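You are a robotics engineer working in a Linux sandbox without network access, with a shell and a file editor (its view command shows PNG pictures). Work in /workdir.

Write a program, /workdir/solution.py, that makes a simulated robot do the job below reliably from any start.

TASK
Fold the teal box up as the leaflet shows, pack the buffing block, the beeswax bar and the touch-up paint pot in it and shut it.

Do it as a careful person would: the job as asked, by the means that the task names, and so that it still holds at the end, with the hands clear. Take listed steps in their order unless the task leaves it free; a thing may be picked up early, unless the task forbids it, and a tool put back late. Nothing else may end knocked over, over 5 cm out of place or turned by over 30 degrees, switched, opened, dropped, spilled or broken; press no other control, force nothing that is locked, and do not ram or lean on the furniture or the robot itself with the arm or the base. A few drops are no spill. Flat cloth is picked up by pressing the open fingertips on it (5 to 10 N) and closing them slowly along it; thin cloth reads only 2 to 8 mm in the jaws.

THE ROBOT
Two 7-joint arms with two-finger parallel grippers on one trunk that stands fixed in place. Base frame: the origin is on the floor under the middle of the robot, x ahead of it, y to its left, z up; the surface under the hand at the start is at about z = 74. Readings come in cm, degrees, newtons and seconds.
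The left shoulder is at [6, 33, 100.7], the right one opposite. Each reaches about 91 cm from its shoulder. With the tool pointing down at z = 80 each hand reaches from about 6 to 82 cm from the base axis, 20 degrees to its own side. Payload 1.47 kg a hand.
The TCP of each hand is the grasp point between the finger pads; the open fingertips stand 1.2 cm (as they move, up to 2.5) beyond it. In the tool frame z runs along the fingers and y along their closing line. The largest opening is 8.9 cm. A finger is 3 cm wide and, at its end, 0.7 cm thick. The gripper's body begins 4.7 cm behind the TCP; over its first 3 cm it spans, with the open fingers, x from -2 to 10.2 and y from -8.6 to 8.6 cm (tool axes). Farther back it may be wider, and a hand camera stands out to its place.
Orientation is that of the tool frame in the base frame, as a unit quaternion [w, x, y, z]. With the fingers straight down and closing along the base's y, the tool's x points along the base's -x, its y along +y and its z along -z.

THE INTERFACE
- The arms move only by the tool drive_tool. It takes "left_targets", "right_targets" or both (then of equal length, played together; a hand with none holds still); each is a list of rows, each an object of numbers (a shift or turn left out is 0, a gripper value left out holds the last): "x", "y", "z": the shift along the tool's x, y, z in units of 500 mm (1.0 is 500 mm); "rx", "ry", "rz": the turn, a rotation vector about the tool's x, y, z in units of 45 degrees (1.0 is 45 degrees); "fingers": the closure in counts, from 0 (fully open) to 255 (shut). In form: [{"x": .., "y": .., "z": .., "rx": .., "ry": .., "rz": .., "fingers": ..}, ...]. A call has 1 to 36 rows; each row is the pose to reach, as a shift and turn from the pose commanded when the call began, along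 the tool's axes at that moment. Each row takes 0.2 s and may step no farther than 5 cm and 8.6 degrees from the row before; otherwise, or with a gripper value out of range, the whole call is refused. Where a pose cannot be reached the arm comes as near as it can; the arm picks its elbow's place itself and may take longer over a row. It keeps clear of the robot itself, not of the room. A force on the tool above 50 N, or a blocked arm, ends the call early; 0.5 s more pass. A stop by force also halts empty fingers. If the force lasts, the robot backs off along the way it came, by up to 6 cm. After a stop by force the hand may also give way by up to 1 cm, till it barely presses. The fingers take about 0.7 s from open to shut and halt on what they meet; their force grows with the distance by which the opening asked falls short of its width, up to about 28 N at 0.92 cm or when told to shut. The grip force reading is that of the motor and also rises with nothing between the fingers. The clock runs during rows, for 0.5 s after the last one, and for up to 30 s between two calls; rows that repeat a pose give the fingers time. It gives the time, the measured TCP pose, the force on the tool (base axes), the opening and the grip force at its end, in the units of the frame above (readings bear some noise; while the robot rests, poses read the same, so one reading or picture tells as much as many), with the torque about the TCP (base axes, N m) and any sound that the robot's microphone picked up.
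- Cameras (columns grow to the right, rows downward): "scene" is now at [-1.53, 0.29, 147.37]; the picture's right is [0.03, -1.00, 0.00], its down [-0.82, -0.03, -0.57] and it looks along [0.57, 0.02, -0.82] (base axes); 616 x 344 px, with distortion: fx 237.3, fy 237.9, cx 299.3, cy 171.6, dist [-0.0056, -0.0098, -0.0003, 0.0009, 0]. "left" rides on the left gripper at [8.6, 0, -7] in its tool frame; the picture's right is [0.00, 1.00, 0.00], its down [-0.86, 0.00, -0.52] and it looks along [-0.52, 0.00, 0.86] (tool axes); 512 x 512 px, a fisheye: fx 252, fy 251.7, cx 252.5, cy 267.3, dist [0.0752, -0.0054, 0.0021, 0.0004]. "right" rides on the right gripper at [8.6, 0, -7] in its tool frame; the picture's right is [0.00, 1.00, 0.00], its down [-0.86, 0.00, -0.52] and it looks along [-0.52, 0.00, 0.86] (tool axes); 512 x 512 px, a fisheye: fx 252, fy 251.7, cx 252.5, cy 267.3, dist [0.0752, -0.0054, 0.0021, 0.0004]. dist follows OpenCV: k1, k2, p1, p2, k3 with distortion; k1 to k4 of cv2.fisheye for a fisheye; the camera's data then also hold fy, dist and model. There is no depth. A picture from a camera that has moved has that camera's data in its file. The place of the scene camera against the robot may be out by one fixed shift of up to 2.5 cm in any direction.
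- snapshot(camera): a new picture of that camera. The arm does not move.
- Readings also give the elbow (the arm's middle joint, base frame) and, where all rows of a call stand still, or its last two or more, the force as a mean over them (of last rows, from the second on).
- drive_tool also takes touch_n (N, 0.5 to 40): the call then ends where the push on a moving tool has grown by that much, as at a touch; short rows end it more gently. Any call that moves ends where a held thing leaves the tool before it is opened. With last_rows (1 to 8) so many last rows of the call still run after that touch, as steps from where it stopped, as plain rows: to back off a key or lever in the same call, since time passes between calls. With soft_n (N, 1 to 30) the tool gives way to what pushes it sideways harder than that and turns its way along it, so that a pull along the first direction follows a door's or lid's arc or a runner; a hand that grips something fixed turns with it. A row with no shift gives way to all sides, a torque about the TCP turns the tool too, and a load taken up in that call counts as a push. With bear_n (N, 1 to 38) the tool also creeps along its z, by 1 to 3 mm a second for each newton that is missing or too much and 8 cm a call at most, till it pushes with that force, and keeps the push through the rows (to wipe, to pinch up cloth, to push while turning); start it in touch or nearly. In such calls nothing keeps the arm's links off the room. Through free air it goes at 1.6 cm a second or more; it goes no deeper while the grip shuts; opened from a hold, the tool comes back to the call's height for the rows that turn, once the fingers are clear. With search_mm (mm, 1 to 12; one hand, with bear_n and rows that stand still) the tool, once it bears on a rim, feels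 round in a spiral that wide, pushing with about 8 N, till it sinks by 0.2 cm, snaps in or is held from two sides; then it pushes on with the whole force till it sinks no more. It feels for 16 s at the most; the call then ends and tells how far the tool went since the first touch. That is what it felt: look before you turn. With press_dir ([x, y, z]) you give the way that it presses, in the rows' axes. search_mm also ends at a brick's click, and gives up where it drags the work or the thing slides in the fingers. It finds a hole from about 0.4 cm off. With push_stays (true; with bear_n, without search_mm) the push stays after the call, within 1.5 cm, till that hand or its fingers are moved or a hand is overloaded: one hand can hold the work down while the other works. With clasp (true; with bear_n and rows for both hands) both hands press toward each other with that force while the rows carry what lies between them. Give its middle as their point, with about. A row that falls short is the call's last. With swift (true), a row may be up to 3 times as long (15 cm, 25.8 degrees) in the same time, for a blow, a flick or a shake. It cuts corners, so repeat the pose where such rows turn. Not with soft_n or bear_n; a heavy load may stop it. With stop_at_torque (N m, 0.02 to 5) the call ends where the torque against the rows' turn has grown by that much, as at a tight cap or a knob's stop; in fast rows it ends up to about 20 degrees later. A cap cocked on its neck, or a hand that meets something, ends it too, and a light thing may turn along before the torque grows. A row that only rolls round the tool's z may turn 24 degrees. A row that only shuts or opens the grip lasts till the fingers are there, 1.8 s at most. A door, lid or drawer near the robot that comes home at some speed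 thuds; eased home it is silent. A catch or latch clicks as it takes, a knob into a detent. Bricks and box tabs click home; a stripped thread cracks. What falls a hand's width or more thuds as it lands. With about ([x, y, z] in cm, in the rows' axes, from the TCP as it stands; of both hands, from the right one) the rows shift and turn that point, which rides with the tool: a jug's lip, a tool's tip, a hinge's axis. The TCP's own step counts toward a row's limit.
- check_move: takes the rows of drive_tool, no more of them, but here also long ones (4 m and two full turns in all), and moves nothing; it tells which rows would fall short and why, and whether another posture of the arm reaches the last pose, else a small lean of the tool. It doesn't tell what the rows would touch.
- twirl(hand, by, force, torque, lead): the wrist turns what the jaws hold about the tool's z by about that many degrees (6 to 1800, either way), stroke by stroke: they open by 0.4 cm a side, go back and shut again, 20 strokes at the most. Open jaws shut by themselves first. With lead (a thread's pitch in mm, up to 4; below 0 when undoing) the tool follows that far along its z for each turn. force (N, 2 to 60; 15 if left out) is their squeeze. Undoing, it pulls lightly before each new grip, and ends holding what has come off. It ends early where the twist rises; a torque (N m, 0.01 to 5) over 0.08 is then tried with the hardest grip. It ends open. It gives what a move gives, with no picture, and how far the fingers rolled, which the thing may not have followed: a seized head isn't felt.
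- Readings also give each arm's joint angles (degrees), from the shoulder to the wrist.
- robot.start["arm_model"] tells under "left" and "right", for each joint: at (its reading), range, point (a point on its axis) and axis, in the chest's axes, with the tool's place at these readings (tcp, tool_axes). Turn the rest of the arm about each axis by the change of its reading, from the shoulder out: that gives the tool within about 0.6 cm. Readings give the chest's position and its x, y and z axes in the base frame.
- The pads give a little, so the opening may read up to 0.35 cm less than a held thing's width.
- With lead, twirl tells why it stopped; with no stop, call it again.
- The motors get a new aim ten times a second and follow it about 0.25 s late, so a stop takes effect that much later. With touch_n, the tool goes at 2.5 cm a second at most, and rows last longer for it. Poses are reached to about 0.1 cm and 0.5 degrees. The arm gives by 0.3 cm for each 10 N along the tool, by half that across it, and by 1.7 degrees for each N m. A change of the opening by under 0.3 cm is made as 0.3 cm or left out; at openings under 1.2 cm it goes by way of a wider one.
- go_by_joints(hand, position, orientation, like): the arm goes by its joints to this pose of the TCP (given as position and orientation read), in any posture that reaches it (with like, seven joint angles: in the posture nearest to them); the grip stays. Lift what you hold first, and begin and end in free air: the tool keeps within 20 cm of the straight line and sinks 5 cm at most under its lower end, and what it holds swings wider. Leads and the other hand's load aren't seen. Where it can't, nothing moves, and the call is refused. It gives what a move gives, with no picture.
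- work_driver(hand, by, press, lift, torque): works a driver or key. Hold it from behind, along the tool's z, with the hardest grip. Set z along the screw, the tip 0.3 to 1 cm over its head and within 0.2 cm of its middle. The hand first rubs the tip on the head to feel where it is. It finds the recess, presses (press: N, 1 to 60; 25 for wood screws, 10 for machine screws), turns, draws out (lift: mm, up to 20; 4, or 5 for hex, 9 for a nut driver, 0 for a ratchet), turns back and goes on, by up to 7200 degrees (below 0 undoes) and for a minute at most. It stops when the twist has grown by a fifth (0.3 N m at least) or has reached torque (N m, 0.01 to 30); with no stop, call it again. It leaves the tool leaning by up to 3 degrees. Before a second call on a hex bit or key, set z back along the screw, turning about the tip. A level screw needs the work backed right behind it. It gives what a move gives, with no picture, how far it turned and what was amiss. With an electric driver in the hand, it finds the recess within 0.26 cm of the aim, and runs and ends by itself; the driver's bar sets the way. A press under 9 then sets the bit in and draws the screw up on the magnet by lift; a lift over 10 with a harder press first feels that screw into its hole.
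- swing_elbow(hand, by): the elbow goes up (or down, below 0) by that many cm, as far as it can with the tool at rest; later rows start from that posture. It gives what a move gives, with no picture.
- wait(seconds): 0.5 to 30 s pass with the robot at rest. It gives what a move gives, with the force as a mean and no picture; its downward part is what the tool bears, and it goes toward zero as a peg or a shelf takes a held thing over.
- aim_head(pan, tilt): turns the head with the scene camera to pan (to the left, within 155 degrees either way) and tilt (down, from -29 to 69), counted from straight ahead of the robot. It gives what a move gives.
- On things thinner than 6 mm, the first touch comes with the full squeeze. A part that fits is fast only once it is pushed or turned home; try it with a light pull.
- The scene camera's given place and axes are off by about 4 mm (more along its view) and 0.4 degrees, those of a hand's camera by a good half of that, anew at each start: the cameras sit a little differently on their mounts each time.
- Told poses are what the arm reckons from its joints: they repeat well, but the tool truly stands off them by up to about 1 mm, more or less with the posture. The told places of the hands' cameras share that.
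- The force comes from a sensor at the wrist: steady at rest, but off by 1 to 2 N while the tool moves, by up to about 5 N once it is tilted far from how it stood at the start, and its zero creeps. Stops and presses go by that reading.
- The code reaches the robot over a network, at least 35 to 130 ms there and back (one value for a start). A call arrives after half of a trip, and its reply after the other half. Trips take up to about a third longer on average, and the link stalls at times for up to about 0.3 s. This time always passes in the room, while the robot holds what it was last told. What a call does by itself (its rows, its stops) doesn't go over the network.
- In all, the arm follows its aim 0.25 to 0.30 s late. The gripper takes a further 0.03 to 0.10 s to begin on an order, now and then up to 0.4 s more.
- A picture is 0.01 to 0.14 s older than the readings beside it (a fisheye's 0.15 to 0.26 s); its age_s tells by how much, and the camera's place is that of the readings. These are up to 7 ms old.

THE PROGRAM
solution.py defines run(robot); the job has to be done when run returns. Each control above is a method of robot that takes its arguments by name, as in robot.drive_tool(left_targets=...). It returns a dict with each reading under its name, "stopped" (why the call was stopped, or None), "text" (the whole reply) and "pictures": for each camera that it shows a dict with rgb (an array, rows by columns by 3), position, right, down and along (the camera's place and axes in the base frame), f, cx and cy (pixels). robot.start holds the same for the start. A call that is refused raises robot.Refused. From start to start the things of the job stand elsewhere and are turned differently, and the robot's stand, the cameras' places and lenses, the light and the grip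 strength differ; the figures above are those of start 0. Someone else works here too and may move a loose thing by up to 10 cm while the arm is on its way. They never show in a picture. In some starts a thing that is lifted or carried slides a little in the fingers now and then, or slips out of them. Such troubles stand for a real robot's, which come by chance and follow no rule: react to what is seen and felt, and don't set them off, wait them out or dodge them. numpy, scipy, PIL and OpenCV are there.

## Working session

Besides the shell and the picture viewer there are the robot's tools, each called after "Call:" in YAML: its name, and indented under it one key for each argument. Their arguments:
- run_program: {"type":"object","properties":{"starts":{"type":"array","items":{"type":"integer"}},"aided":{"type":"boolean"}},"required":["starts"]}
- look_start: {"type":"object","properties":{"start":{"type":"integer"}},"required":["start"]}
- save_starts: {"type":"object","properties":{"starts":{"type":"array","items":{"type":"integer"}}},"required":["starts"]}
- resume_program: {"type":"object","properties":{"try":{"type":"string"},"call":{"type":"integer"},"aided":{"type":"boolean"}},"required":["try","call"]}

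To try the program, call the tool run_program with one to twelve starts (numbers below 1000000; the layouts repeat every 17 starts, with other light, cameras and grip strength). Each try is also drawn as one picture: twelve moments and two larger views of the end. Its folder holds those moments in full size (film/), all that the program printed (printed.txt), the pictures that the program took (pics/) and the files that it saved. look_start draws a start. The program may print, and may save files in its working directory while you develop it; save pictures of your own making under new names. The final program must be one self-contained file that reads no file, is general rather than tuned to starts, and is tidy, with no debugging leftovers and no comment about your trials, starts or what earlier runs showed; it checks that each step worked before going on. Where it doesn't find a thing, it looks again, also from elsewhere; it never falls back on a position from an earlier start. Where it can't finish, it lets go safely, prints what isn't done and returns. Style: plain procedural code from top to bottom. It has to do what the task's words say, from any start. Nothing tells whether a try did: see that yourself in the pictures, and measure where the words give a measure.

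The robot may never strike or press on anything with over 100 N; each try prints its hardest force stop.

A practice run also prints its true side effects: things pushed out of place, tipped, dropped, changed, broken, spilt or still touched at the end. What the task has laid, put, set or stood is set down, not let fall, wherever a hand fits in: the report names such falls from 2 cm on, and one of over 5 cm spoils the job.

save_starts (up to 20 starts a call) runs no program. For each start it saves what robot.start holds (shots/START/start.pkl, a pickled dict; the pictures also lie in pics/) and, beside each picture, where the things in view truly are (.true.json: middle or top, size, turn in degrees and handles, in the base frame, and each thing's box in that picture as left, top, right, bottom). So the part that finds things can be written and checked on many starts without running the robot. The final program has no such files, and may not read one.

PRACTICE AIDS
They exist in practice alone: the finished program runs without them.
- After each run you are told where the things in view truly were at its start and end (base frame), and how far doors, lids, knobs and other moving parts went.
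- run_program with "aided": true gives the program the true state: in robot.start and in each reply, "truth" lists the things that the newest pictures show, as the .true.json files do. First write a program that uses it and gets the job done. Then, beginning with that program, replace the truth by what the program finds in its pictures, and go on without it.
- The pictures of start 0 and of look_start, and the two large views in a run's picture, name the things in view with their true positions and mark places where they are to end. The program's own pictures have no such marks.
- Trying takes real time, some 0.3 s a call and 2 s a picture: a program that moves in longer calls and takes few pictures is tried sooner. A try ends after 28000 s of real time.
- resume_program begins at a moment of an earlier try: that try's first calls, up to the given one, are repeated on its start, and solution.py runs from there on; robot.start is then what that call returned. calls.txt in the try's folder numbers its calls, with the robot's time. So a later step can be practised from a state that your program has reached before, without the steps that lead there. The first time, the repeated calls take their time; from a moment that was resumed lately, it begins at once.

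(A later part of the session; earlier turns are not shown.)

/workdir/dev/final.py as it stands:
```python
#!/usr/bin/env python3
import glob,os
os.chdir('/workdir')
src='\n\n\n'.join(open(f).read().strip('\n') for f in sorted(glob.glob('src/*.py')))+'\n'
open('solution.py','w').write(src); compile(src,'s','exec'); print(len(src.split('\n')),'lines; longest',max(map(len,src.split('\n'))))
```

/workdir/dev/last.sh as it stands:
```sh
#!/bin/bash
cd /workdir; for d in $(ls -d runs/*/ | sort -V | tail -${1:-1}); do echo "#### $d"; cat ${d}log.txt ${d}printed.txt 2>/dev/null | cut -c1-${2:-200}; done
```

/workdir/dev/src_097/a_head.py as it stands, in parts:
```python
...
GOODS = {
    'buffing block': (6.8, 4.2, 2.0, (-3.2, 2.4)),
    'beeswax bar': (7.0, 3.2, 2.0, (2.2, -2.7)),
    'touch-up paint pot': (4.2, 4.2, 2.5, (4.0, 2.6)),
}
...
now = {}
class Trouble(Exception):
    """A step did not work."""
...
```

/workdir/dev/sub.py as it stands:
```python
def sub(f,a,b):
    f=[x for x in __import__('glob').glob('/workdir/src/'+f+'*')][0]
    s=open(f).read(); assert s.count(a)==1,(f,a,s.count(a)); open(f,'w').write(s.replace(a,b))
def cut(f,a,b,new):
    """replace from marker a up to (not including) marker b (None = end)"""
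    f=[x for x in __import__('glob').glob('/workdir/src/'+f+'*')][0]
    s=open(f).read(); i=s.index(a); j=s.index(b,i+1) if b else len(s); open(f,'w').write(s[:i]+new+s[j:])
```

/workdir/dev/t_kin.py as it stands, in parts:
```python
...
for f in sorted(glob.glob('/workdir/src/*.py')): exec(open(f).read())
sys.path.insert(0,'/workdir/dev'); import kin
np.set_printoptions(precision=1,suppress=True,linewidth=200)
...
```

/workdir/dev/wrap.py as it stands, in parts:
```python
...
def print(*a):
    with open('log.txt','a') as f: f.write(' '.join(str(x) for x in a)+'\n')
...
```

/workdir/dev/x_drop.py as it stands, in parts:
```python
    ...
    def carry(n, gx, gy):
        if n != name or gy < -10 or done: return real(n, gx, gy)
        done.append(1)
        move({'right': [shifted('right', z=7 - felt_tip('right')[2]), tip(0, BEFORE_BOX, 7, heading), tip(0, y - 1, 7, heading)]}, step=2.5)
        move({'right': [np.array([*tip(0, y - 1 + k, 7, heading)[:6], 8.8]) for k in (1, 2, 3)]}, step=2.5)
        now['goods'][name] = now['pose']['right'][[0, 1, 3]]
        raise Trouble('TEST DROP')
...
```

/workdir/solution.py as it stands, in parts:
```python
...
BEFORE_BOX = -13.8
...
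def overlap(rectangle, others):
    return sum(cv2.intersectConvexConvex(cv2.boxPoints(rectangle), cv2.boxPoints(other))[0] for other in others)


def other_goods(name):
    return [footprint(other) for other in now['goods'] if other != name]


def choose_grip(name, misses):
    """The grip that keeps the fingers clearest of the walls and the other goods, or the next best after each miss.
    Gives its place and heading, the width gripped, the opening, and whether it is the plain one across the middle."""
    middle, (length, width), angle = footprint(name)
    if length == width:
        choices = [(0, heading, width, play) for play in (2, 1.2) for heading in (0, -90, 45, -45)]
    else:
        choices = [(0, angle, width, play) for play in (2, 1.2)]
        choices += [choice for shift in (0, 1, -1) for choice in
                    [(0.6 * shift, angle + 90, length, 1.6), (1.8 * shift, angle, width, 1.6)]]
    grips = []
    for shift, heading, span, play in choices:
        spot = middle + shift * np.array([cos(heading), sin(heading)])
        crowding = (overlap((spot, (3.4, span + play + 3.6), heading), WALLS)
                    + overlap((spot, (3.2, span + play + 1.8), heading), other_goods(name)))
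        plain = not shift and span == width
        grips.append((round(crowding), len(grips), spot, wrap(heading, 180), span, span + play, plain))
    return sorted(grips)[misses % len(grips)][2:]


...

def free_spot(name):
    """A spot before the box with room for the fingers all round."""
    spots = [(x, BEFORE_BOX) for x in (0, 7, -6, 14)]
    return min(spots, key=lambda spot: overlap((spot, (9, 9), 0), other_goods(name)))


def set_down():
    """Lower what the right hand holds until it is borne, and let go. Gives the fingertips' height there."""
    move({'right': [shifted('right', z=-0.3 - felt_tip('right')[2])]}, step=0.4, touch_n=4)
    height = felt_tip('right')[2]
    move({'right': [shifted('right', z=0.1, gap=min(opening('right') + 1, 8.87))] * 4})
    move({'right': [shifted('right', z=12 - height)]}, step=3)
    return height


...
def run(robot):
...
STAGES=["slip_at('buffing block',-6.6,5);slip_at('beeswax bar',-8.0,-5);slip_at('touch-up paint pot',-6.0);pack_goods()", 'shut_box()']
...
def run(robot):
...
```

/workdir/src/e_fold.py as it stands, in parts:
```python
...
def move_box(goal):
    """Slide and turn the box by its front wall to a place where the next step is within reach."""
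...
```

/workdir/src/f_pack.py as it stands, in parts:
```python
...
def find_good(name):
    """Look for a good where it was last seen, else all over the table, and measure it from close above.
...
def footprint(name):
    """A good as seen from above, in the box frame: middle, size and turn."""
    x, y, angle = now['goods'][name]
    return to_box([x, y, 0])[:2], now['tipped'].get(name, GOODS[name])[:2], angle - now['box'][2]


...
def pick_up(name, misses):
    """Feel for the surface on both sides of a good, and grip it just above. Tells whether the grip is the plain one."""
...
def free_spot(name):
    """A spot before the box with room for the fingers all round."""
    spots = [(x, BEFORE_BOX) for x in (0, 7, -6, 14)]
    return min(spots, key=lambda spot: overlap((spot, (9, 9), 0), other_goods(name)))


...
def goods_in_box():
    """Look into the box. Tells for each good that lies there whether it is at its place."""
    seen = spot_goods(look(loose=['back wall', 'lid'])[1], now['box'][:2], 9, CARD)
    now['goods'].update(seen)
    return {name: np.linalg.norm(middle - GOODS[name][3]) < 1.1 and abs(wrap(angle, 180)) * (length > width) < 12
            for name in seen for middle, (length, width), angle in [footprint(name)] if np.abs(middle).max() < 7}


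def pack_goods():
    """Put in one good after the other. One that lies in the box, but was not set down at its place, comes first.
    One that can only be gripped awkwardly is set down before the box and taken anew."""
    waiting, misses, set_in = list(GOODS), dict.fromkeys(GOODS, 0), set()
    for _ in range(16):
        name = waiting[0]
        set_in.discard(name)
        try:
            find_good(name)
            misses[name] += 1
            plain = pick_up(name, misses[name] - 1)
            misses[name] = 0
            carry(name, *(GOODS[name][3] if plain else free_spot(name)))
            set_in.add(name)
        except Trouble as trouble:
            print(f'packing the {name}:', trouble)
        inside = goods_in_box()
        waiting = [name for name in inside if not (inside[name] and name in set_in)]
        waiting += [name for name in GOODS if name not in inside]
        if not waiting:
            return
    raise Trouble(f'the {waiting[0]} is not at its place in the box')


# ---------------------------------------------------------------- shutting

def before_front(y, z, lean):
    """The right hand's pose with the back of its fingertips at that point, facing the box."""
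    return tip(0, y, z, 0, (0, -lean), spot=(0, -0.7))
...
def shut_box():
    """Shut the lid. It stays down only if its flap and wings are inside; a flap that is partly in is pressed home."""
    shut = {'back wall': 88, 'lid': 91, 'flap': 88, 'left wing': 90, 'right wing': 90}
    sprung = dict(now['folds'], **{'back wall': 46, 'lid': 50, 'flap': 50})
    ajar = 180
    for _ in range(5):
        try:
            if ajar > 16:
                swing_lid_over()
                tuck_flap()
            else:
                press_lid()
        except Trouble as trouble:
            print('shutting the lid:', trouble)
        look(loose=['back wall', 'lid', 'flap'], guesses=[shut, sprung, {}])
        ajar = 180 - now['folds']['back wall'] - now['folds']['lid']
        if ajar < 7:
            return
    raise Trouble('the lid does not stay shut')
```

Call:
resume_program:
  try: "runs/088_start28"
  call: 262
  aided: true

```text
start 28: the program ran to its end; ended at 1168 s after 288 calls; force stops 0; side effects: none; picture: runs/107_start28/film.png
truly, at the start (base frame, cm): teal box middle [44.6, 9.3, 74.1], turned -98.0 degrees; buffing block middle [51.2, -14.4, 75.9], turned -176.0 degrees; teal box inside top [44.8, 9.3, 74.3], turned -98.0 degrees; beeswax bar middle [52.5, -22.3, 75.9], turned -165.0 degrees; touch-up paint pot middle [53.8, -30.2, 76.1], turned -171.0 degrees; teal box back wall middle [54.3, 7.9, 74.1], turned to -0.0 degrees (shut 90.0, open 0.0); teal box front wall middle [34.9, 10.7, 74.1], turned to -0.0 degrees (shut 90.0, open 0.0); teal box left side middle [46.2, 20.3, 74.1], turned to 0.0 degrees (shut 90.0, open 0.0); teal box right side middle [43.0, -1.6, 74.1], turned to 0.0 degrees (shut 90.0, open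 0.0); teal box wall top middle [32.2, 11.1, 74.1], turned to -0.0 degrees (shut 90.0, open 0.0); teal box left back ear middle [55.9, 18.8, 74.1], turned to 0.0 degrees (shut 90.0, open 0.0); teal box right back ear middle [52.7, -3.0, 74.1], turned to 0.0 degrees (shut 90.0, open 0.0); teal box left front ear middle [36.3, 21.7, 74.1], turned to -0.0 degrees (shut 90.0, open 0.0); teal box right front ear middle [33.1, -0.2, 74.1], turned to -0.0 degrees (shut 90.0, open 0.0); teal box inner wall middle [29.5, 11.5, 74.1], turned to 0.0 degrees (shut 90.0, open 0.0); teal box lid middle [63.5, 6.6, 74.1], turned to 0.0 degrees (shut 90.0, open 0.0)
truly, at the end (base frame, cm): teal box middle [40.0, 16.1, 74.1], turned -1.0 degrees; buffing block middle [36.9, 18.5, 76.4], turned -1.0 degrees; teal box inside top [40.0, 16.3, 74.3], turned -1.0 degrees; beeswax bar middle [42.3, 13.9, 75.9], turned -7.0 degrees; touch-up paint pot middle [39.3, 11.6, 76.4], turned 172.0 degrees; teal box lid flap middle [40.4, 38.5, 86.8], turned to 61.5 degrees (shut 90.0, open 0.0); teal box lid middle [40.3, 33.0, 81.0], turned to -2.1 degrees (shut 90.0, open 0.0); teal box left lid wing middle [32.2, 32.4, 82.6], turned to 93.6 degrees (shut 90.0, open 0.0); teal box wall top middle [39.9, 9.0, 79.0], turned to 86.8 degrees (shut 90.0, open 0.0); teal box right lid wing middle [48.1, 32.2, 82.6], turned to 102.9 degrees (shut 90.0, open 0.0); teal box inner wall middle [39.9, 9.4, 76.6], turned to 92.3 degrees (shut 90.0, open 0.0); teal box front wall middle [39.9, 8.7, 76.6], turned to 89.4 degrees (shut 90.0, open 0.0); teal box right side middle [48.7, 16.0, 76.6], turned to 89.9 degrees (shut 90.0, open 0.0); teal box left side middle [31.4, 16.3, 76.6], turned to 90.6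 degrees (shut 90.0, open 0.0); teal box back wall middle [40.2, 25.5, 75.6], turned to 36.9 degrees (shut 90.0, open 0.0); teal box right back ear middle [46.1, 23.0, 76.6], turned to 91.1 degrees (shut 90.0, open 0.0)
truly, parts that move: teal box back wall turns from 90 (shut) to 0 (open) degrees: -0 at the start, -0 to 37.3 on the way, 36.9 at the end; teal box front wall turns from 90 (shut) to 0 (open) degrees: -0 at the start, -0 to 89.4 on the way, 89.4 at the end; teal box left side turns from 90 (shut) to 0 (open) degrees: 0 at the start, 0 to 90.6 on the way, 90.6 at the end; teal box right side turns from 90 (shut) to 0 (open) degrees: 0 at the start, 0 to 89.9 on the way, 89.9 at the end; teal box wall top turns from 90 (shut) to 0 (open) degrees: -0 at the start, -0 to 86.8 on the way, 86.8 at the end; teal box left back ear turns from 90 (shut) to 0 (open) degrees: 0 at the start, 0 to 91.2 on the way, 91.1 at the end; teal box right back ear turns from 90 (shut) to 0 (open) degrees: 0 at the start, 0 to 91.2 on the way, 91.1 at the end; teal box left front ear turns from 90 (shut) to 0 (open) degrees: -0 at the start, -0 to 89.6 on the way, 89.6 at the end
```

```bash
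cd /workdir && dev/last.sh 1 | grep -v " look \| find " | cut -c1-140 | head -36
```

```text
#### runs/107_start28/
packing the buffing block: TEST DROP
   packed  true ock(3.2,-10.3,2.1)t90
295 tipped? ock (40,12,14,13) ('(43.1,5.9,17.0)', (6.8, 2.0, 4.3500000000000005))
300 tipped? ock (43,6,14,8) ('(43.1,5.9,15.5)', (6.8, 2.0, 4.3500000000000005))
    grip (3.4,-10.8) -74 6.8
   packed  true ock(-0.7,-13.8,2.1)t90
317 tipped? ock (40,2,14,13) None
322 tipped? ock (45,-15,30,30) ('(39.5,2.2,97.0)', (6.8, 2.0, 4.3500000000000005))
327 tipped? ock (39,2,14,8) ('(39.4,2.4,96.5)', (6.8, 2.0, 4.3500000000000005))
   packed ock+(-3.2,2.4) true ock(-3.1,2.3,2.4)t90
packing the beeswax bar: TEST DROP
   packed ock+(-3.2,2.4) true ock(-3.0,2.3,2.4)t90 bar(0.2,-10.0,1.6)t90
372 tipped? bar (40,10,14,13) ('(40.0,6.3,-3.5)', (7.0, 2.0, 3.35))
    grip (0.2,-9.9) 87 7.0
   packed ock+(-3.2,2.4) true ock(-3.1,2.3,2.4)t90 bar(0.1,-14.0,1.6)t90
389 tipped? bar (40,2,14,13) ('(39.8,2.4,89.0)', (7.0, 2.0, 3.35))
   packed ock+(-3.2,2.4) bar+(2.2,-2.7) true ock(-3.1,2.3,2.4)t90 bar(2.4,-2.7,1.9)t90
packing the touch-up paint pot: TEST DROP
   packed ock+(-3.2,2.3) bar+(2.2,-2.7) true ock(-3.1,2.3,2.4)t90 bar(2.4,-2.7,1.9)t90 pot(-0.1,-5.3,4.9)t63
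437 tipped? pot (40,12,14,13) ('(39.7,10.7,86.0)', (4.2, 2.5, 3.0))
packing the touch-up paint pot: it is not between the fingers
   packed ock+(-3.2,2.4) bar+(2.2,-2.7) pot-(-0.2,-5.5) true ock(-3.0,2.3,2.4)t90 bar(2.3,-2.5,1.9)t90 pot(-0.1,-5.2,4.9)t62
451 tipped? pot (40,11,14,13) ('(39.7,10.9,86.0)', (4.2, 2.5, 3.0))
packing the touch-up paint pot: it is not between the fingers
   packed ock+(-3.2,2.4) bar+(2.2,-2.7) pot-(-0.2,-5.2) true ock(-3.0,2.3,2.4)t90 bar(2.4,-2.2,1.9)t90 pot(-0.6,-4.6,2.4)t86
464 tipped? pot (40,11,14,13) ('(39.2,10.8,172.0)', (4.2, 2.5, 3.0))
    grip (-0.7,-5.4) 82 4.2
packing the touch-up paint pot: it is not between the fingers
   packed ock+(-3.2,2.4) bar+(2.2,-2.6) pot-(-0.7,-5.4) true ock(-3.0,2.4,2.4)t90 bar(2.4,-2.2,1.9)t90 pot(-0.6,-4.6,2.4)t86
477 tipped? pot (39,11,14,13) ('(39.2,10.8,169.0)', (4.2, 2.5, 3.0))
packing the touch-up paint pot: it is not between the fingers
   packed ock+(-3.2,2.4) bar+(2.2,-2.7) pot-(-0.7,-5.4) true ock(-3.0,2.3,2.4)t90 bar(2.4,-2.2,1.9)t90 pot(-0.6,-4.5,2.4)t86
490 tipped? pot (39,11,14,13) ('(39.2,10.8,170.5)', (4.2, 2.5, 3.0))
packing the touch-up paint pot: it is not between the fingers
   packed ock+(-3.2,2.4) bar+(2.2,-2.7) pot-(-0.7,-5.4) true ock(-3.0,2.4,2.4)t90 bar(2.4,-2.2,1.9)t90 pot(-0.6,-4.5,2.4)t86
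```

```bash
cd /workdir && cat > /tmp/ed.py <<'EOF'
import sys; sys.path.insert(0,'/workdir/dev')
from sub import *
sub('f_','''    """Put in one good after the other. One that lies in the box, but was not set down at its place, comes first.
    One that can only be gripped awkwardly is set down before the box and taken anew."""
''','''    """Put in one good after the other. One that lies in the box, but was not set down at its place, comes first,
    unless it is wedged there. One that can only be gripped awkwardly is set down before the box and taken anew."""
''')
sub('f_',"""if not (inside[name] and name in set_in)]""","""if not (inside[name] and name in set_in) and misses[name] < 5]""")
EOF
python3 /tmp/ed.py; python3 dev/mk2.py 088_start28@262 dev/x_drop.py "slip_at('buffing block',-5.8,5);slip_at('beeswax bar',-6.0,-5);slip_at('touch-up paint pot',-5.8);pack_goods()" "shut_box()"
```

```text
runs/088_start28 262
```

Call:
resume_program:
  try: "runs/088_start28"
  call: 262
  aided: true

```text
start 28: the program ran to its end; ended at 1225 s after 316 calls; force stops 0; side effects: none; picture: runs/108_start28/film.png
truly, at the start (base frame, cm): teal box middle [44.6, 9.3, 74.1], turned -98.0 degrees; buffing block middle [51.2, -14.4, 75.9], turned -176.0 degrees; teal box inside top [44.8, 9.3, 74.3], turned -98.0 degrees; beeswax bar middle [52.5, -22.3, 75.9], turned -165.0 degrees; touch-up paint pot middle [53.8, -30.2, 76.1], turned -171.0 degrees; teal box back wall middle [54.3, 7.9, 74.1], turned to -0.0 degrees (shut 90.0, open 0.0); teal box front wall middle [34.9, 10.7, 74.1], turned to -0.0 degrees (shut 90.0, open 0.0); teal box left side middle [46.2, 20.3, 74.1], turned to 0.0 degrees (shut 90.0, open 0.0); teal box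 right side middle [43.0, -1.6, 74.1], turned to 0.0 degrees (shut 90.0, open 0.0); teal box wall top middle [32.2, 11.1, 74.1], turned to -0.0 degrees (shut 90.0, open 0.0); teal box left back ear middle [55.9, 18.8, 74.1], turned to 0.0 degrees (shut 90.0, open 0.0); teal box right back ear middle [52.7, -3.0, 74.1], turned to 0.0 degrees (shut 90.0, open 0.0); teal box left front ear middle [36.3, 21.7, 74.1], turned to -0.0 degrees (shut 90.0, open 0.0); teal box right front ear middle [33.1, -0.2, 74.1], turned to -0.0 degrees (shut 90.0, open 0.0); teal box inner wall middle [29.5, 11.5, 74.1], turned to 0.0 degrees (shut 90.0, open 0.0); teal box lid middle [63.5, 6.6, 74.1], turned to 0.0 degrees (shut 90.0, open 0.0)
truly, at the end (base frame, cm): teal box middle [39.6, -3.4, 74.1], turned -1.0 degrees; buffing block middle [36.5, -1.0, 76.4], turned -2.0 degrees; teal box inside top [39.6, -3.2, 74.3], turned -1.0 degrees; beeswax bar middle [41.8, -5.1, 75.9], turned 176.0 degrees; touch-up paint pot middle [38.8, -8.5, 76.4], turned 178.0 degrees; teal box wall top middle [39.5, -10.5, 79.0], turned to 86.7 degrees (shut 90.0, open 0.0); teal box front wall middle [39.5, -10.8, 76.6], turned to 89.4 degrees (shut 90.0, open 0.0); teal box lid flap middle [39.8, 5.5, 92.0], turned to 71.4 degrees (shut 90.0, open 0.0); teal box inner wall middle [39.5, -10.1, 76.6], turned to 92.4 degrees (shut 90.0, open 0.0); teal box lid middle [39.9, 7.4, 84.5], turned to 45.1 degrees (shut 90.0, open 0.0); teal box right side middle [48.3, -3.6, 76.6], turned to 89.0 degrees (shut 90.0, open 0.0); teal box left side middle [31.0, -3.2, 76.6], turned to 89.7 degrees (shut 90.0, open 0.0); teal box right lid wing middle [47.6, 5.5, 84.8], turned to 102.6 degrees (shut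 90.0, open 0.0); teal box left lid wing middle [31.8, 5.8, 84.8], turned to 93.6 degrees (shut 90.0, open 0.0); small goods board middle [52.7, -23.0, 74.4], turned -170.0 degrees; teal box right back ear middle [45.8, 3.5, 76.6], turned to 91.4 degrees (shut 90.0, open 0.0)
truly, parts that move: teal box back wall turns from 90 (shut) to 0 (open) degrees: -0 at the start, -0 to 91.6 on the way, 45.1 at the end; teal box front wall turns from 90 (shut) to 0 (open) degrees: -0 at the start, -0 to 90.6 on the way, 89.4 at the end; teal box left side turns from 90 (shut) to 0 (open) degrees: 0 at the start, 0 to 90.6 on the way, 89.7 at the end; teal box right side turns from 90 (shut) to 0 (open) degrees: 0 at the start, 0 to 89.9 on the way, 89 at the end; teal box wall top turns from 90 (shut) to 0 (open) degrees: -0 at the start, -0 to 87.2 on the way, 86.7 at the end; teal box left back ear turns from 90 (shut) to 0 (open) degrees: 0 at the start, 0 to 119.3 on the way, 91.4 at the end; teal box right back ear turns from 90 (shut) to 0 (open) degrees: 0 at the start, 0 to 119.2 on the way, 91.4 at the end; teal box left front ear turns from 90 (shut) to 0 (open) degrees: -0 at the start, -0 to 89.6 on the way, 89.6 at the end
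```

```bash
cd /workdir && dev/last.sh 1 | grep -v " find " | awk '!/ look / || /FL~/' | cut -c1-140 | head -44
```

```text
#### runs/108_start28/
packing the buffing block: TEST DROP
   packed  true ock(-0.3,-4.6,2.4)t90
295 tipped? ock (40,12,14,13) ('(39.6,11.7,7.5)', (6.8, 2.0, 4.3500000000000005))
    grip (-0.3,-4.4) -82 6.8
packing the buffing block: it is not between the fingers
   packed ock-(-0.3,-4.3) true ock(-0.3,-4.6,2.4)t90
308 tipped? ock (40,12,14,13) ('(39.6,11.5,7.5)', (6.8, 2.0, 4.3500000000000005))
    grip (-0.4,-3.9) -82 6.8
   packed  true ock(0.7,-13.9,2.1)t90
325 tipped? ock (40,2,14,13) ('(40.4,2.2,103.5)', (6.8, 2.0, 4.3500000000000005))
   packed ock+(-3.2,2.4) true ock(-2.9,2.4,2.4)t90
packing the beeswax bar: TEST DROP
   packed ock+(-3.2,2.4) true ock(-2.9,2.4,2.4)t90 bar(0.2,-12.2,1.6)t90
370 tipped? bar (40,12,14,13) ('(40.0,3.9,2.5)', (7.0, 2.0, 3.35))
375 tipped? bar (40,4,14,8) ('(40.0,3.9,4.0)', (7.0, 2.0, 3.35))
   packed ock+(-3.2,2.4) bar+(2.2,-2.7) true ock(-2.9,2.4,2.4)t90 bar(2.3,-2.7,1.9)t90
packing the touch-up paint pot: TEST DROP
   packed ock+(-3.2,2.4) bar+(2.2,-2.6) true ock(-2.9,2.4,2.4)t90 bar(2.3,-2.7,1.9)t90 pot(0.2,-5.3,5.0)t63
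420 tipped? pot (40,12,14,13) ('(39.8,10.4,86.0)', (4.2, 2.5, 3.0))
packing the touch-up paint pot: it is not between the fingers
   packed ock+(-3.2,2.4) bar+(2.2,-2.7) pot-(-0.1,-5.6) true ock(-2.9,2.4,2.4)t90 bar(2.3,-2.6,1.9)t90 pot(0.0,-5.3,4.9)t62
434 tipped? pot (40,10,14,13) ('(39.8,10.7,85.5)', (4.2, 2.5, 3.0))
packing the touch-up paint pot: it is not between the fingers
   packed ock+(-3.2,2.5) bar+(2.2,-2.6) pot-(-0.1,-5.3) true ock(-2.9,2.4,2.4)t90 bar(2.3,-2.4,1.9)t90 pot(0.1,-5.1,4.8)t61
448 tipped? pot (40,11,14,13) ('(39.8,10.7,81.0)', (4.2, 2.5, 3.0))
packing the touch-up paint pot: it is not between the fingers
   packed ock+(-3.2,2.5) bar+(2.2,-2.6) pot-(-0.1,-5.2) true ock(-2.9,2.4,2.4)t90 bar(2.3,-2.3,1.9)t90 pot(0.1,-5.1,4.8)t62
462 tipped? pot (40,11,14,13) ('(39.9,10.7,85.5)', (4.2, 2.5, 3.0))
    grip (-0.6,-5.2) -4 4.2
packing the touch-up paint pot: it is not between the fingers
   packed ock+(-3.8,1.6) bar+(1.9,-3.1) pot-(-0.1,-5.9) true ock(-3.1,2.5,2.4)t90 bar(2.2,-2.2,1.9)t90 pot(-0.4,-5.4,2.4)t88
476 tipped? pot (40,11,14,13) ('(39.6,10.9,0.0)', (4.2, 4.2, 3.4))
packing the touch-up paint pot: it is not between the fingers
   packed ock+(-3.7,1.5) bar+(1.9,-3.2) pot-(-0.4,-5.8) true ock(-3.1,2.4,2.4)t90 bar(2.2,-2.2,1.9)t90 pot(-0.3,-5.3,2.4)t88
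== 485 slip_at (40,17,-3)
shutting the lid: the flap does not go in
504 look 0.94 BW~47/51 LID~49/46 FL~63/64 RB=89 BW=51 LID=46 FL=64
528 look 0.94 BW~45/44 LID~43/45 FL~71/68 RB=91 BW=44 FL=68
552 look 0.94 BW~45/44 LID~44/44 FL~72/70 FL=70
576 look 0.93 BW~46/45 LID~44/45 FL~73/71
   ! 577 the right forearm leant on something, up to 30 N | stopped in row 19 (right hand): the arm was blocked (forearm on something outsid
shutting the lid: a hand met something
   ! 578 the right forearm leant on something, up to 17 N | stopped in row 4 (right hand): the arm was blocked;  (1,-0,0) (2,2,-1)
```

```bash
cd /workdir && cat > /tmp/ed.py <<'EOF'
import sys; sys.path.insert(0,'/workdir/dev')
from sub import *
cut('f_',"def pack_goods","# -----",'''def pack_goods():
    """Put in one good after the other. One that lies in the box, but was not set down at its place, comes first.
    One that can only be gripped awkwardly, or that wedges another in, is set down before the box and taken anew."""
    waiting, inside, misses, set_in = list(GOODS), {}, dict.fromkeys(GOODS, 0), set()
    for _ in range(20):
        name = waiting[0]
        in_the_way = [other for other in inside if other != name and misses[name] > 1
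                      and np.linalg.norm(footprint(other)[0] - footprint(name)[0]) < 5]
        name = in_the_way[0] if in_the_way else name
        set_in.discard(name)
        try:
            find_good(name)
            misses[name] += 1
            plain = pick_up(name, misses[name] - 1)
            misses[name] = 0
            carry(name, *(GOODS[name][3] if plain and not in_the_way else free_spot(name)))
            set_in.add(name)
        except Trouble as trouble:
            print(f'packing the {name}:', trouble)
        inside = goods_in_box()
        waiting = [name for name in inside if not (inside[name] and name in set_in)]
        waiting += [name for name in GOODS if name not in inside]
        if not waiting:
            return
    raise Trouble(f'the {waiting[0]} is not at its place in the box')


''')
sub('f_',"""    ajar = 180
    for _ in range(5):
        try:
            if ajar > 16:
""","""    place, ajar = now['box'].copy(), 180
    for _ in range(5):
        try:
            if ajar > 16:
                move_box(place)
""")
EOF
python3 /tmp/ed.py; python3 dev/mk2.py 088_start28@262 dev/x_drop.py "slip_at('touch-up paint pot',-5.8);pack_goods()" "tuck=tuck_flap
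def tuck_flap():
    globals()['tuck_flap']=tuck
    move({'right': [before_front(-11, 4, 48), before_front(-13, 12, 20), astride_lid(23, 45, 3.6, 3)]}, step=2)
    move({'left': [shifted('left', y=-4)]}, step=0.5)
    raise Trouble('TEST')
shut_box()"
```

```text
runs/088_start28 262
```

Call:
resume_program:
  try: "runs/088_start28"
  call: 262
  aided: true

```text
start 28: the program ran to its end; ended at 1384 s after 376 calls; force stops 0; side effects: none; picture: runs/109_start28/film.png
truly, at the start (base frame, cm): teal box middle [44.6, 9.3, 74.1], turned -98.0 degrees; buffing block middle [51.2, -14.4, 75.9], turned -176.0 degrees; teal box inside top [44.8, 9.3, 74.3], turned -98.0 degrees; beeswax bar middle [52.5, -22.3, 75.9], turned -165.0 degrees; touch-up paint pot middle [53.8, -30.2, 76.1], turned -171.0 degrees; teal box back wall middle [54.3, 7.9, 74.1], turned to -0.0 degrees (shut 90.0, open 0.0); teal box front wall middle [34.9, 10.7, 74.1], turned to -0.0 degrees (shut 90.0, open 0.0); teal box left side middle [46.2, 20.3, 74.1], turned to 0.0 degrees (shut 90.0, open 0.0); teal box right side middle [43.0, -1.6, 74.1], turned to 0.0 degrees (shut 90.0, open 0.0); teal box wall top middle [32.2, 11.1, 74.1], turned to -0.0 degrees (shut 90.0, open 0.0); teal box left back ear middle [55.9, 18.8, 74.1], turned to 0.0 degrees (shut 90.0, open 0.0); teal box right back ear middle [52.7, -3.0, 74.1], turned to 0.0 degrees (shut 90.0, open 0.0); teal box left front ear middle [36.3, 21.7, 74.1], turned to -0.0 degrees (shut 90.0, open 0.0); teal box right front ear middle [33.1, -0.2, 74.1], turned to -0.0 degrees (shut 90.0, open 0.0); teal box inner wall middle [29.5, 11.5, 74.1], turned to 0.0 degrees (shut 90.0, open 0.0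); teal box lid middle [63.5, 6.6, 74.1], turned to 0.0 degrees (shut 90.0, open 0.0)
truly, at the end (base frame, cm): teal box middle [40.1, 16.4, 74.1], turned -1.0 degrees; buffing block middle [36.9, 18.7, 75.3], turned 180.0 degrees; teal box inside top [40.1, 16.6, 74.3], turned -1.0 degrees; beeswax bar middle [40.2, 2.4, 77.5], turned 88.0 degrees; touch-up paint pot middle [41.1, 2.0, 75.2], turned 167.0 degrees; teal box lid flap middle [40.4, 39.0, 86.7], turned to 61.5 degrees (shut 90.0, open 0.0); teal box lid middle [40.3, 33.4, 80.9], turned to -2.3 degrees (shut 90.0, open 0.0); teal box wall top middle [40.1, 9.3, 79.0], turned to 86.8 degrees (shut 90.0, open 0.0); teal box left lid wing middle [32.2, 32.8, 82.5], turned to 93.6 degrees (shut 90.0, open 0.0); teal box right lid wing middle [48.1, 32.6, 82.5], turned to 102.9 degrees (shut 90.0, open 0.0); teal box inner wall middle [40.1, 9.7, 76.6], turned to 92.3 degrees (shut 90.0, open 0.0); teal box front wall middle [40.1, 9.0, 76.6], turned to 89.4 degrees (shut 90.0, open 0.0); teal box right side middle [48.8, 16.3, 76.6], turned to 89.8 degrees (shut 90.0, open 0.0); teal box left side middle [31.5, 16.5, 76.6], turned to 90.6 degrees (shut 90.0, open 0.0); teal box back wall middle [40.2, 25.8, 75.6], turned to 36.3 degrees (shut 90.0, open 0.0); teal box right back ear middle [46.2, 23.4, 76.6], turned to 91.1 degrees (shut 90.0, open 0.0)
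truly, parts that move: teal box back wall turns from 90 (shut) to 0 (open) degrees: -0 at the start, -0 to 37.3 on the way, 36.3 at the end; teal box front wall turns from 90 (shut) to 0 (open) degrees: -0 at the start, -0 to 89.4 on the way, 89.4 at the end; teal box left side turns from 90 (shut) to 0 (open) degrees: 0 at the start, 0 to 90.6 on the way, 90.6 at the end; teal box right side turns from 90 (shut) to 0 (open) degrees: 0 at the start, 0 to 89.9 on the way, 89.8 at the end; teal box wall top turns from 90 (shut) to 0 (open) degrees: -0 at the start, -0 to 86.8 on the way, 86.8 at the end; teal box left back ear turns from 90 (shut) to 0 (open) degrees: 0 at the start, 0 to 91.2 on the way, 91.1 at the end; teal box right back ear turns from 90 (shut) to 0 (open) degrees: 0 at the start, 0 to 91.2 on the way, 91.1 at the end; teal box left front ear turns from 90 (shut) to 0 (open) degrees: -0 at the start, -0 to 89.6 on the way, 89.6 at the end
```

```bash
cd /workdir && dev/last.sh 1 | grep -v " find " | awk '!/ look / || /FL~/' | cut -c1-140 | head -40
```

```text
#### runs/109_start28/
   packed ock+(-3.3,2.2) true ock(-3.1,2.3,1.3)
   packed bar+(1.9,-2.7) ock+(-3.3,2.2) true ock(-3.1,2.3,1.3) bar(2.1,-2.9,1.3)
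packing the touch-up paint pot: TEST DROP
   packed ock+(-3.3,2.3) bar+(1.9,-2.6) true ock(-3.1,2.3,1.3) bar(2.1,-2.8,1.3) pot(0.2,-5.2,4.3)t79
325 tipped? pot (40,12,14,13) None
330 tipped? pot (45,-15,30,30) None
335 tipped? pot (55,-8,24,22) None
340 tipped? pot (35,-15,24,22) None
345 tipped? pot (40,8,24,20) ('(40.4,10.0,180.0)', (4.2, 2.5, 3.0))
350 tipped? pot (40,10,14,8) ('(40.0,11.1,88.5)', (4.2, 2.5, 2.25))
packing the touch-up paint pot: it is not between the fingers
   ! 354 stopped in row 3 (right hand): the held thing left the tool;  (0,-0,0) (1,1,-0)
   packed pot-(0.1,-5.0) ock+(-3.3,2.3) true ock(-3.2,2.3,1.3) bar(2.1,-2.8,1.3) pot(0.4,-5.3,4.3)t84
364 tipped? pot (40,11,14,13) ('(40.1,10.1,81.0)', (4.2, 2.5, 2.25))
packing the touch-up paint pot: it is not between the fingers
   ! 368 stopped in row 3 (right hand): the held thing left the tool;  (1,0,0) (1,2,0)
   packed pot-(0.3,-5.9) ock+(-3.3,2.3) bar+(1.9,-2.8) true ock(-3.1,2.3,1.3) bar(2.1,-2.8,1.3) pot(0.8,-5.3,4.3)t84
    grip (2.1,-2.1) 87 7.0
packing the beeswax bar: it came down on something
   packed pot-(0.3,-6.0) ock+(-3.3,2.3) true ock(-3.2,2.3,1.3) bar(-0.6,-13.9,3.5) pot(0.6,-14.6,1.2)t180
393 tipped? pot (40,10,14,13) None
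398 tipped? pot (45,-15,30,30) None
403 tipped? pot (55,-8,24,22) None
408 tipped? pot (35,-15,24,22) None
413 tipped? pot (40,8,24,20) ('(32.8,21.9,124.5)', (4.2, 2.5, 2.25))
418 tipped? pot (33,22,14,8) None
packing the touch-up paint pot: the touch-up paint pot is not to be seen
   packed ock+(-3.3,2.3) true ock(-3.2,2.3,1.3) bar(-0.6,-13.9,3.5) pot(0.6,-14.6,1.2)t180
452 tipped? bar (40,2,14,13) ('(39.1,2.2,89.5)', (7.0, 2.0, 3.35))
packing the beeswax bar: it is not between the fingers
   packed ock+(-3.3,2.3) true ock(-3.2,2.3,1.3) bar(-0.6,-13.9,3.5) pot(0.6,-14.5,1.2)t180
466 tipped? bar (39,2,14,13) ('(39.0,2.1,89.0)', (7.0, 2.0, 3.35))
packing the beeswax bar: it is not between the fingers
   packed ock+(-3.3,2.3) true ock(-3.1,2.3,1.3) bar(-0.6,-13.9,3.5) pot(0.6,-14.5,1.2)t180
479 tipped? bar (39,2,14,13) ('(39.0,2.1,87.5)', (7.0, 2.0, 3.35))
    grip (-0.8,-14.0) -2 7.0
   packed ock+(-3.3,2.2) true ock(-3.2,2.3,1.3) bar(-0.0,-13.9,3.5) pot(0.7,-14.6,1.2)t180
496 tipped? bar (40,2,14,13) ('(39.7,2.3,87.5)', (7.0, 2.0, 3.35))
packing the beeswax bar: it is not between the fingers
```

```bash
cd /workdir && cat > /tmp/ed.py <<'EOF'
import sys; sys.path.insert(0,'/workdir/dev')
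from sub import *
cut('f_',"def free_spot","def set_down",'''def free_spot():
    """A spot before the box with room for the fingers all round."""
    taken = [footprint(name) for name in now['goods']]
    return min([(x, BEFORE_BOX) for x in (0, 8, -6, 15)], key=lambda spot: overlap((spot, (9, 9), 0), taken))


''')
sub('f_',"free_spot(name)))","free_spot()))")
cut('f_',"def other_goods","def choose_grip","")
sub('f_',"""    grips = []
""","""    grips, others = [], [footprint(other) for other in now['goods'] if other != name]
""")
sub('f_',"heading), other_goods(name)))","heading), others))")
s=open('/workdir/solution.py').read()
open('/tmp/stages.txt','w').write(s[s.index('STAGES='):].split('\n')[0])
EOF
python3 /tmp/ed.py; python3 - <<'EOF'
import subprocess
exec(open('/tmp/stages.txt').read())
subprocess.run(['python3','/workdir/dev/mk2.py','088_start28@262','dev/x_drop.py',*STAGES])
EOF
```

```text
runs/088_start28 262
```

Call:
resume_program:
  try: "runs/088_start28"
  call: 262
  aided: true

```text
start 28: the program ran to its end; ended at 2191 s after 658 calls; force stops 0; side effects: none; picture: runs/110_start28/film.png
truly, at the start (base frame, cm): teal box middle [44.6, 9.3, 74.1], turned -98.0 degrees; buffing block middle [51.2, -14.4, 75.9], turned -176.0 degrees; teal box inside top [44.8, 9.3, 74.3], turned -98.0 degrees; beeswax bar middle [52.5, -22.3, 75.9], turned -165.0 degrees; touch-up paint pot middle [53.8, -30.2, 76.1], turned -171.0 degrees; teal box back wall middle [54.3, 7.9, 74.1], turned to -0.0 degrees (shut 90.0, open 0.0); teal box front wall middle [34.9, 10.7, 74.1], turned to -0.0 degrees (shut 90.0, open 0.0); teal box left side middle [46.2, 20.3, 74.1], turned to 0.0 degrees (shut 90.0, open 0.0); teal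 box right side middle [43.0, -1.6, 74.1], turned to 0.0 degrees (shut 90.0, open 0.0); teal box wall top middle [32.2, 11.1, 74.1], turned to -0.0 degrees (shut 90.0, open 0.0); teal box left back ear middle [55.9, 18.8, 74.1], turned to 0.0 degrees (shut 90.0, open 0.0); teal box right back ear middle [52.7, -3.0, 74.1], turned to 0.0 degrees (shut 90.0, open 0.0); teal box left front ear middle [36.3, 21.7, 74.1], turned to -0.0 degrees (shut 90.0, open 0.0); teal box right front ear middle [33.1, -0.2, 74.1], turned to -0.0 degrees (shut 90.0, open 0.0); teal box inner wall middle [29.5, 11.5, 74.1], turned to 0.0 degrees (shut 90.0, open 0.0); teal box lid middle [63.5, 6.6, 74.1], turned to 0.0 degrees (shut 90.0, open 0.0)
truly, at the end (base frame, cm): teal box middle [40.0, 16.1, 74.1], turned -1.0 degrees; buffing block middle [36.7, 18.5, 75.3], turned 179.0 degrees; teal box inside top [40.0, 16.3, 74.3], turned -1.0 degrees; beeswax bar middle [42.3, 13.4, 75.3], turned 179.0 degrees; touch-up paint pot middle [40.0, 9.1, 80.4], turned -172.0 degrees; teal box lid flap middle [40.4, 38.4, 87.0], turned to 61.5 degrees (shut 90.0, open 0.0); teal box lid middle [40.3, 33.0, 81.1], turned to -2.1 degrees (shut 90.0, open 0.0); teal box left lid wing middle [32.2, 32.3, 82.7], turned to 93.6 degrees (shut 90.0, open 0.0); teal box wall top middle [39.9, 9.0, 79.0], turned to 86.6 degrees (shut 90.0, open 0.0); teal box right lid wing middle [48.1, 32.1, 82.7], turned to 102.9 degrees (shut 90.0, open 0.0); teal box inner wall middle [39.9, 9.4, 76.6], turned to 92.5 degrees (shut 90.0, open 0.0); teal box front wall middle [39.9, 8.7, 76.6], turned to 89.4 degrees (shut 90.0, open 0.0); teal box right side middle [48.7, 16.0, 76.6], turned to 89.9 degrees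 (shut 90.0, open 0.0); teal box left side middle [31.4, 16.3, 76.6], turned to 90.6 degrees (shut 90.0, open 0.0); teal box back wall middle [40.2, 25.5, 75.6], turned to 37.3 degrees (shut 90.0, open 0.0); teal box right back ear middle [46.1, 23.0, 76.6], turned to 91.2 degrees (shut 90.0, open 0.0)
truly, parts that move: teal box back wall turns from 90 (shut) to 0 (open) degrees: -0 at the start, -0 to 37.3 on the way, 37.3 at the end; teal box front wall turns from 90 (shut) to 0 (open) degrees: -0 at the start, -0 to 89.4 on the way, 89.4 at the end; teal box left side turns from 90 (shut) to 0 (open) degrees: 0 at the start, 0 to 90.6 on the way, 90.6 at the end; teal box right side turns from 90 (shut) to 0 (open) degrees: 0 at the start, 0 to 89.9 on the way, 89.9 at the end; teal box wall top turns from 90 (shut) to 0 (open) degrees: -0 at the start, -0 to 86.6 on the way, 86.6 at the end; teal box left back ear turns from 90 (shut) to 0 (open) degrees: 0 at the start, 0 to 91.2 on the way, 91.2 at the end; teal box right back ear turns from 90 (shut) to 0 (open) degrees: 0 at the start, 0 to 91.2 on the way, 91.2 at the end; teal box left front ear turns from 90 (shut) to 0 (open) degrees: -0 at the start, -0 to 89.6 on the way, 89.6 at the end
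```

```bash
cd /workdir && dev/last.sh 1 | grep -v " find \|None$\|left the tool" | awk '!/ look / || /FL~/' | sed 's/.*true/  true/' | cut -c1-110 | head -44
```

```text
#### runs/110_start28/
  true ock(-3.3,2.3,1.3)
  true ock(-3.2,2.3,1.3) bar(2.4,-2.7,1.3)
packing the touch-up paint pot: TEST DROP
  true ock(-3.3,2.3,1.3) bar(2.4,-2.7,1.3) pot(0.1,-7.0,6.4)t4
325 tipped? pot (40,11,14,13) ('(33.2,22.0,162.5)', (4.2, 2.5, 2.25))
350 tipped? pot (40,8,24,20) ('(39.9,9.1,83.0)', (4.2, 2.5, 3.0))
packing the touch-up paint pot: the touch-up paint pot is not to be seen
  true ock(-3.2,2.3,1.3) bar(2.4,-2.7,1.3) pot(0.1,-7.0,6.4)t4
385 tipped? pot (40,8,24,20) ('(33.1,22.4,154.5)', (4.2, 2.5, 2.25))
packing the touch-up paint pot: the touch-up paint pot is not to be seen
  true ock(-3.2,2.3,1.3) bar(2.4,-2.7,1.3) pot(0.1,-7.1,6.4)t4
420 tipped? pot (40,8,24,20) ('(39.9,9.0,87.5)', (4.2, 2.5, 3.0))
packing the touch-up paint pot: the touch-up paint pot is not to be seen
  true ock(-3.3,2.3,1.3) bar(2.4,-2.7,1.3) pot(0.1,-7.0,6.4)t4
455 tipped? pot (40,8,24,20) ('(39.9,9.1,87.5)', (4.2, 2.5, 3.0))
packing the touch-up paint pot: the touch-up paint pot is not to be seen
  true ock(-3.2,2.3,1.3) bar(2.4,-2.8,1.3) pot(0.1,-7.1,6.4)t4
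490 tipped? pot (40,8,24,20) ('(39.8,9.0,80.0)', (4.2, 2.5, 3.0))
packing the touch-up paint pot: the touch-up paint pot is not to be seen
  true ock(-3.2,2.3,1.3) bar(2.4,-2.7,1.3) pot(0.1,-7.1,6.4)t4
525 tipped? pot (40,8,24,20) ('(39.9,9.0,84.5)', (4.2, 2.5, 3.0))
packing the touch-up paint pot: the touch-up paint pot is not to be seen
  true ock(-3.3,2.3,1.3) bar(2.4,-2.7,1.3) pot(0.1,-7.1,6.4)t4
560 tipped? pot (40,8,24,20) ('(39.8,9.1,80.0)', (4.2, 2.5, 3.0))
packing the touch-up paint pot: the touch-up paint pot is not to be seen
  true ock(-3.2,2.4,1.3) bar(2.4,-2.7,1.3) pot(0.1,-7.0,6.4)t4
595 tipped? pot (40,8,24,20) ('(39.9,9.1,86.0)', (4.2, 2.5, 3.0))
packing the touch-up paint pot: the touch-up paint pot is not to be seen
  true ock(-3.2,2.3,1.3) bar(2.4,-2.7,1.3) pot(0.1,-7.0,6.4)t4
630 tipped? pot (40,8,24,20) ('(39.9,9.1,90.5)', (4.2, 2.5, 3.0))
packing the touch-up paint pot: the touch-up paint pot is not to be seen
  true ock(-3.3,2.3,1.3) bar(2.4,-2.7,1.3) pot(0.1,-7.0,6.4)t4
665 tipped? pot (40,8,24,20) ('(39.9,9.1,90.5)', (4.2, 2.5, 3.0))
packing the touch-up paint pot: the touch-up paint pot is not to be seen
  true ock(-3.2,2.3,1.3) bar(2.4,-2.7,1.3) pot(0.1,-7.0,6.4)t4
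700 tipped? pot (40,8,24,20) ('(39.8,9.0,84.5)', (4.2, 2.5, 3.0))
packing the touch-up paint pot: the touch-up paint pot is not to be seen
  true ock(-3.3,2.3,1.3) bar(2.4,-2.7,1.3) pot(0.1,-7.0,6.4)t4
735 tipped? pot (40,8,24,20) ('(32.5,21.5,76.0)', (4.2, 2.5, 2.25))
packing the touch-up paint pot: the touch-up paint pot is not to be seen
  true ock(-3.3,2.3,1.3) bar(2.4,-2.7,1.3) pot(0.1,-7.0,6.4)t4
770 tipped? pot (40,8,24,20) ('(39.9,9.1,87.5)', (4.2, 2.5, 3.0))
packing the touch-up paint pot: the touch-up paint pot is not to be seen
```

```bash
cd /workdir && python3 dev/final.py && wc solution.py && awk 'length>120' solution.py | wc -l && python3 -m pyflakes solution.py; ls; ls runs | tail -5
```

```text
1217 lines; longest 120
 1216  7682 57307 solution.py
0
dev
pics
runs
shots
solution.py
src
start0
106_start22
107_start28
108_start28
109_start28
110_start28
python3.13: No module named pyflakes
```

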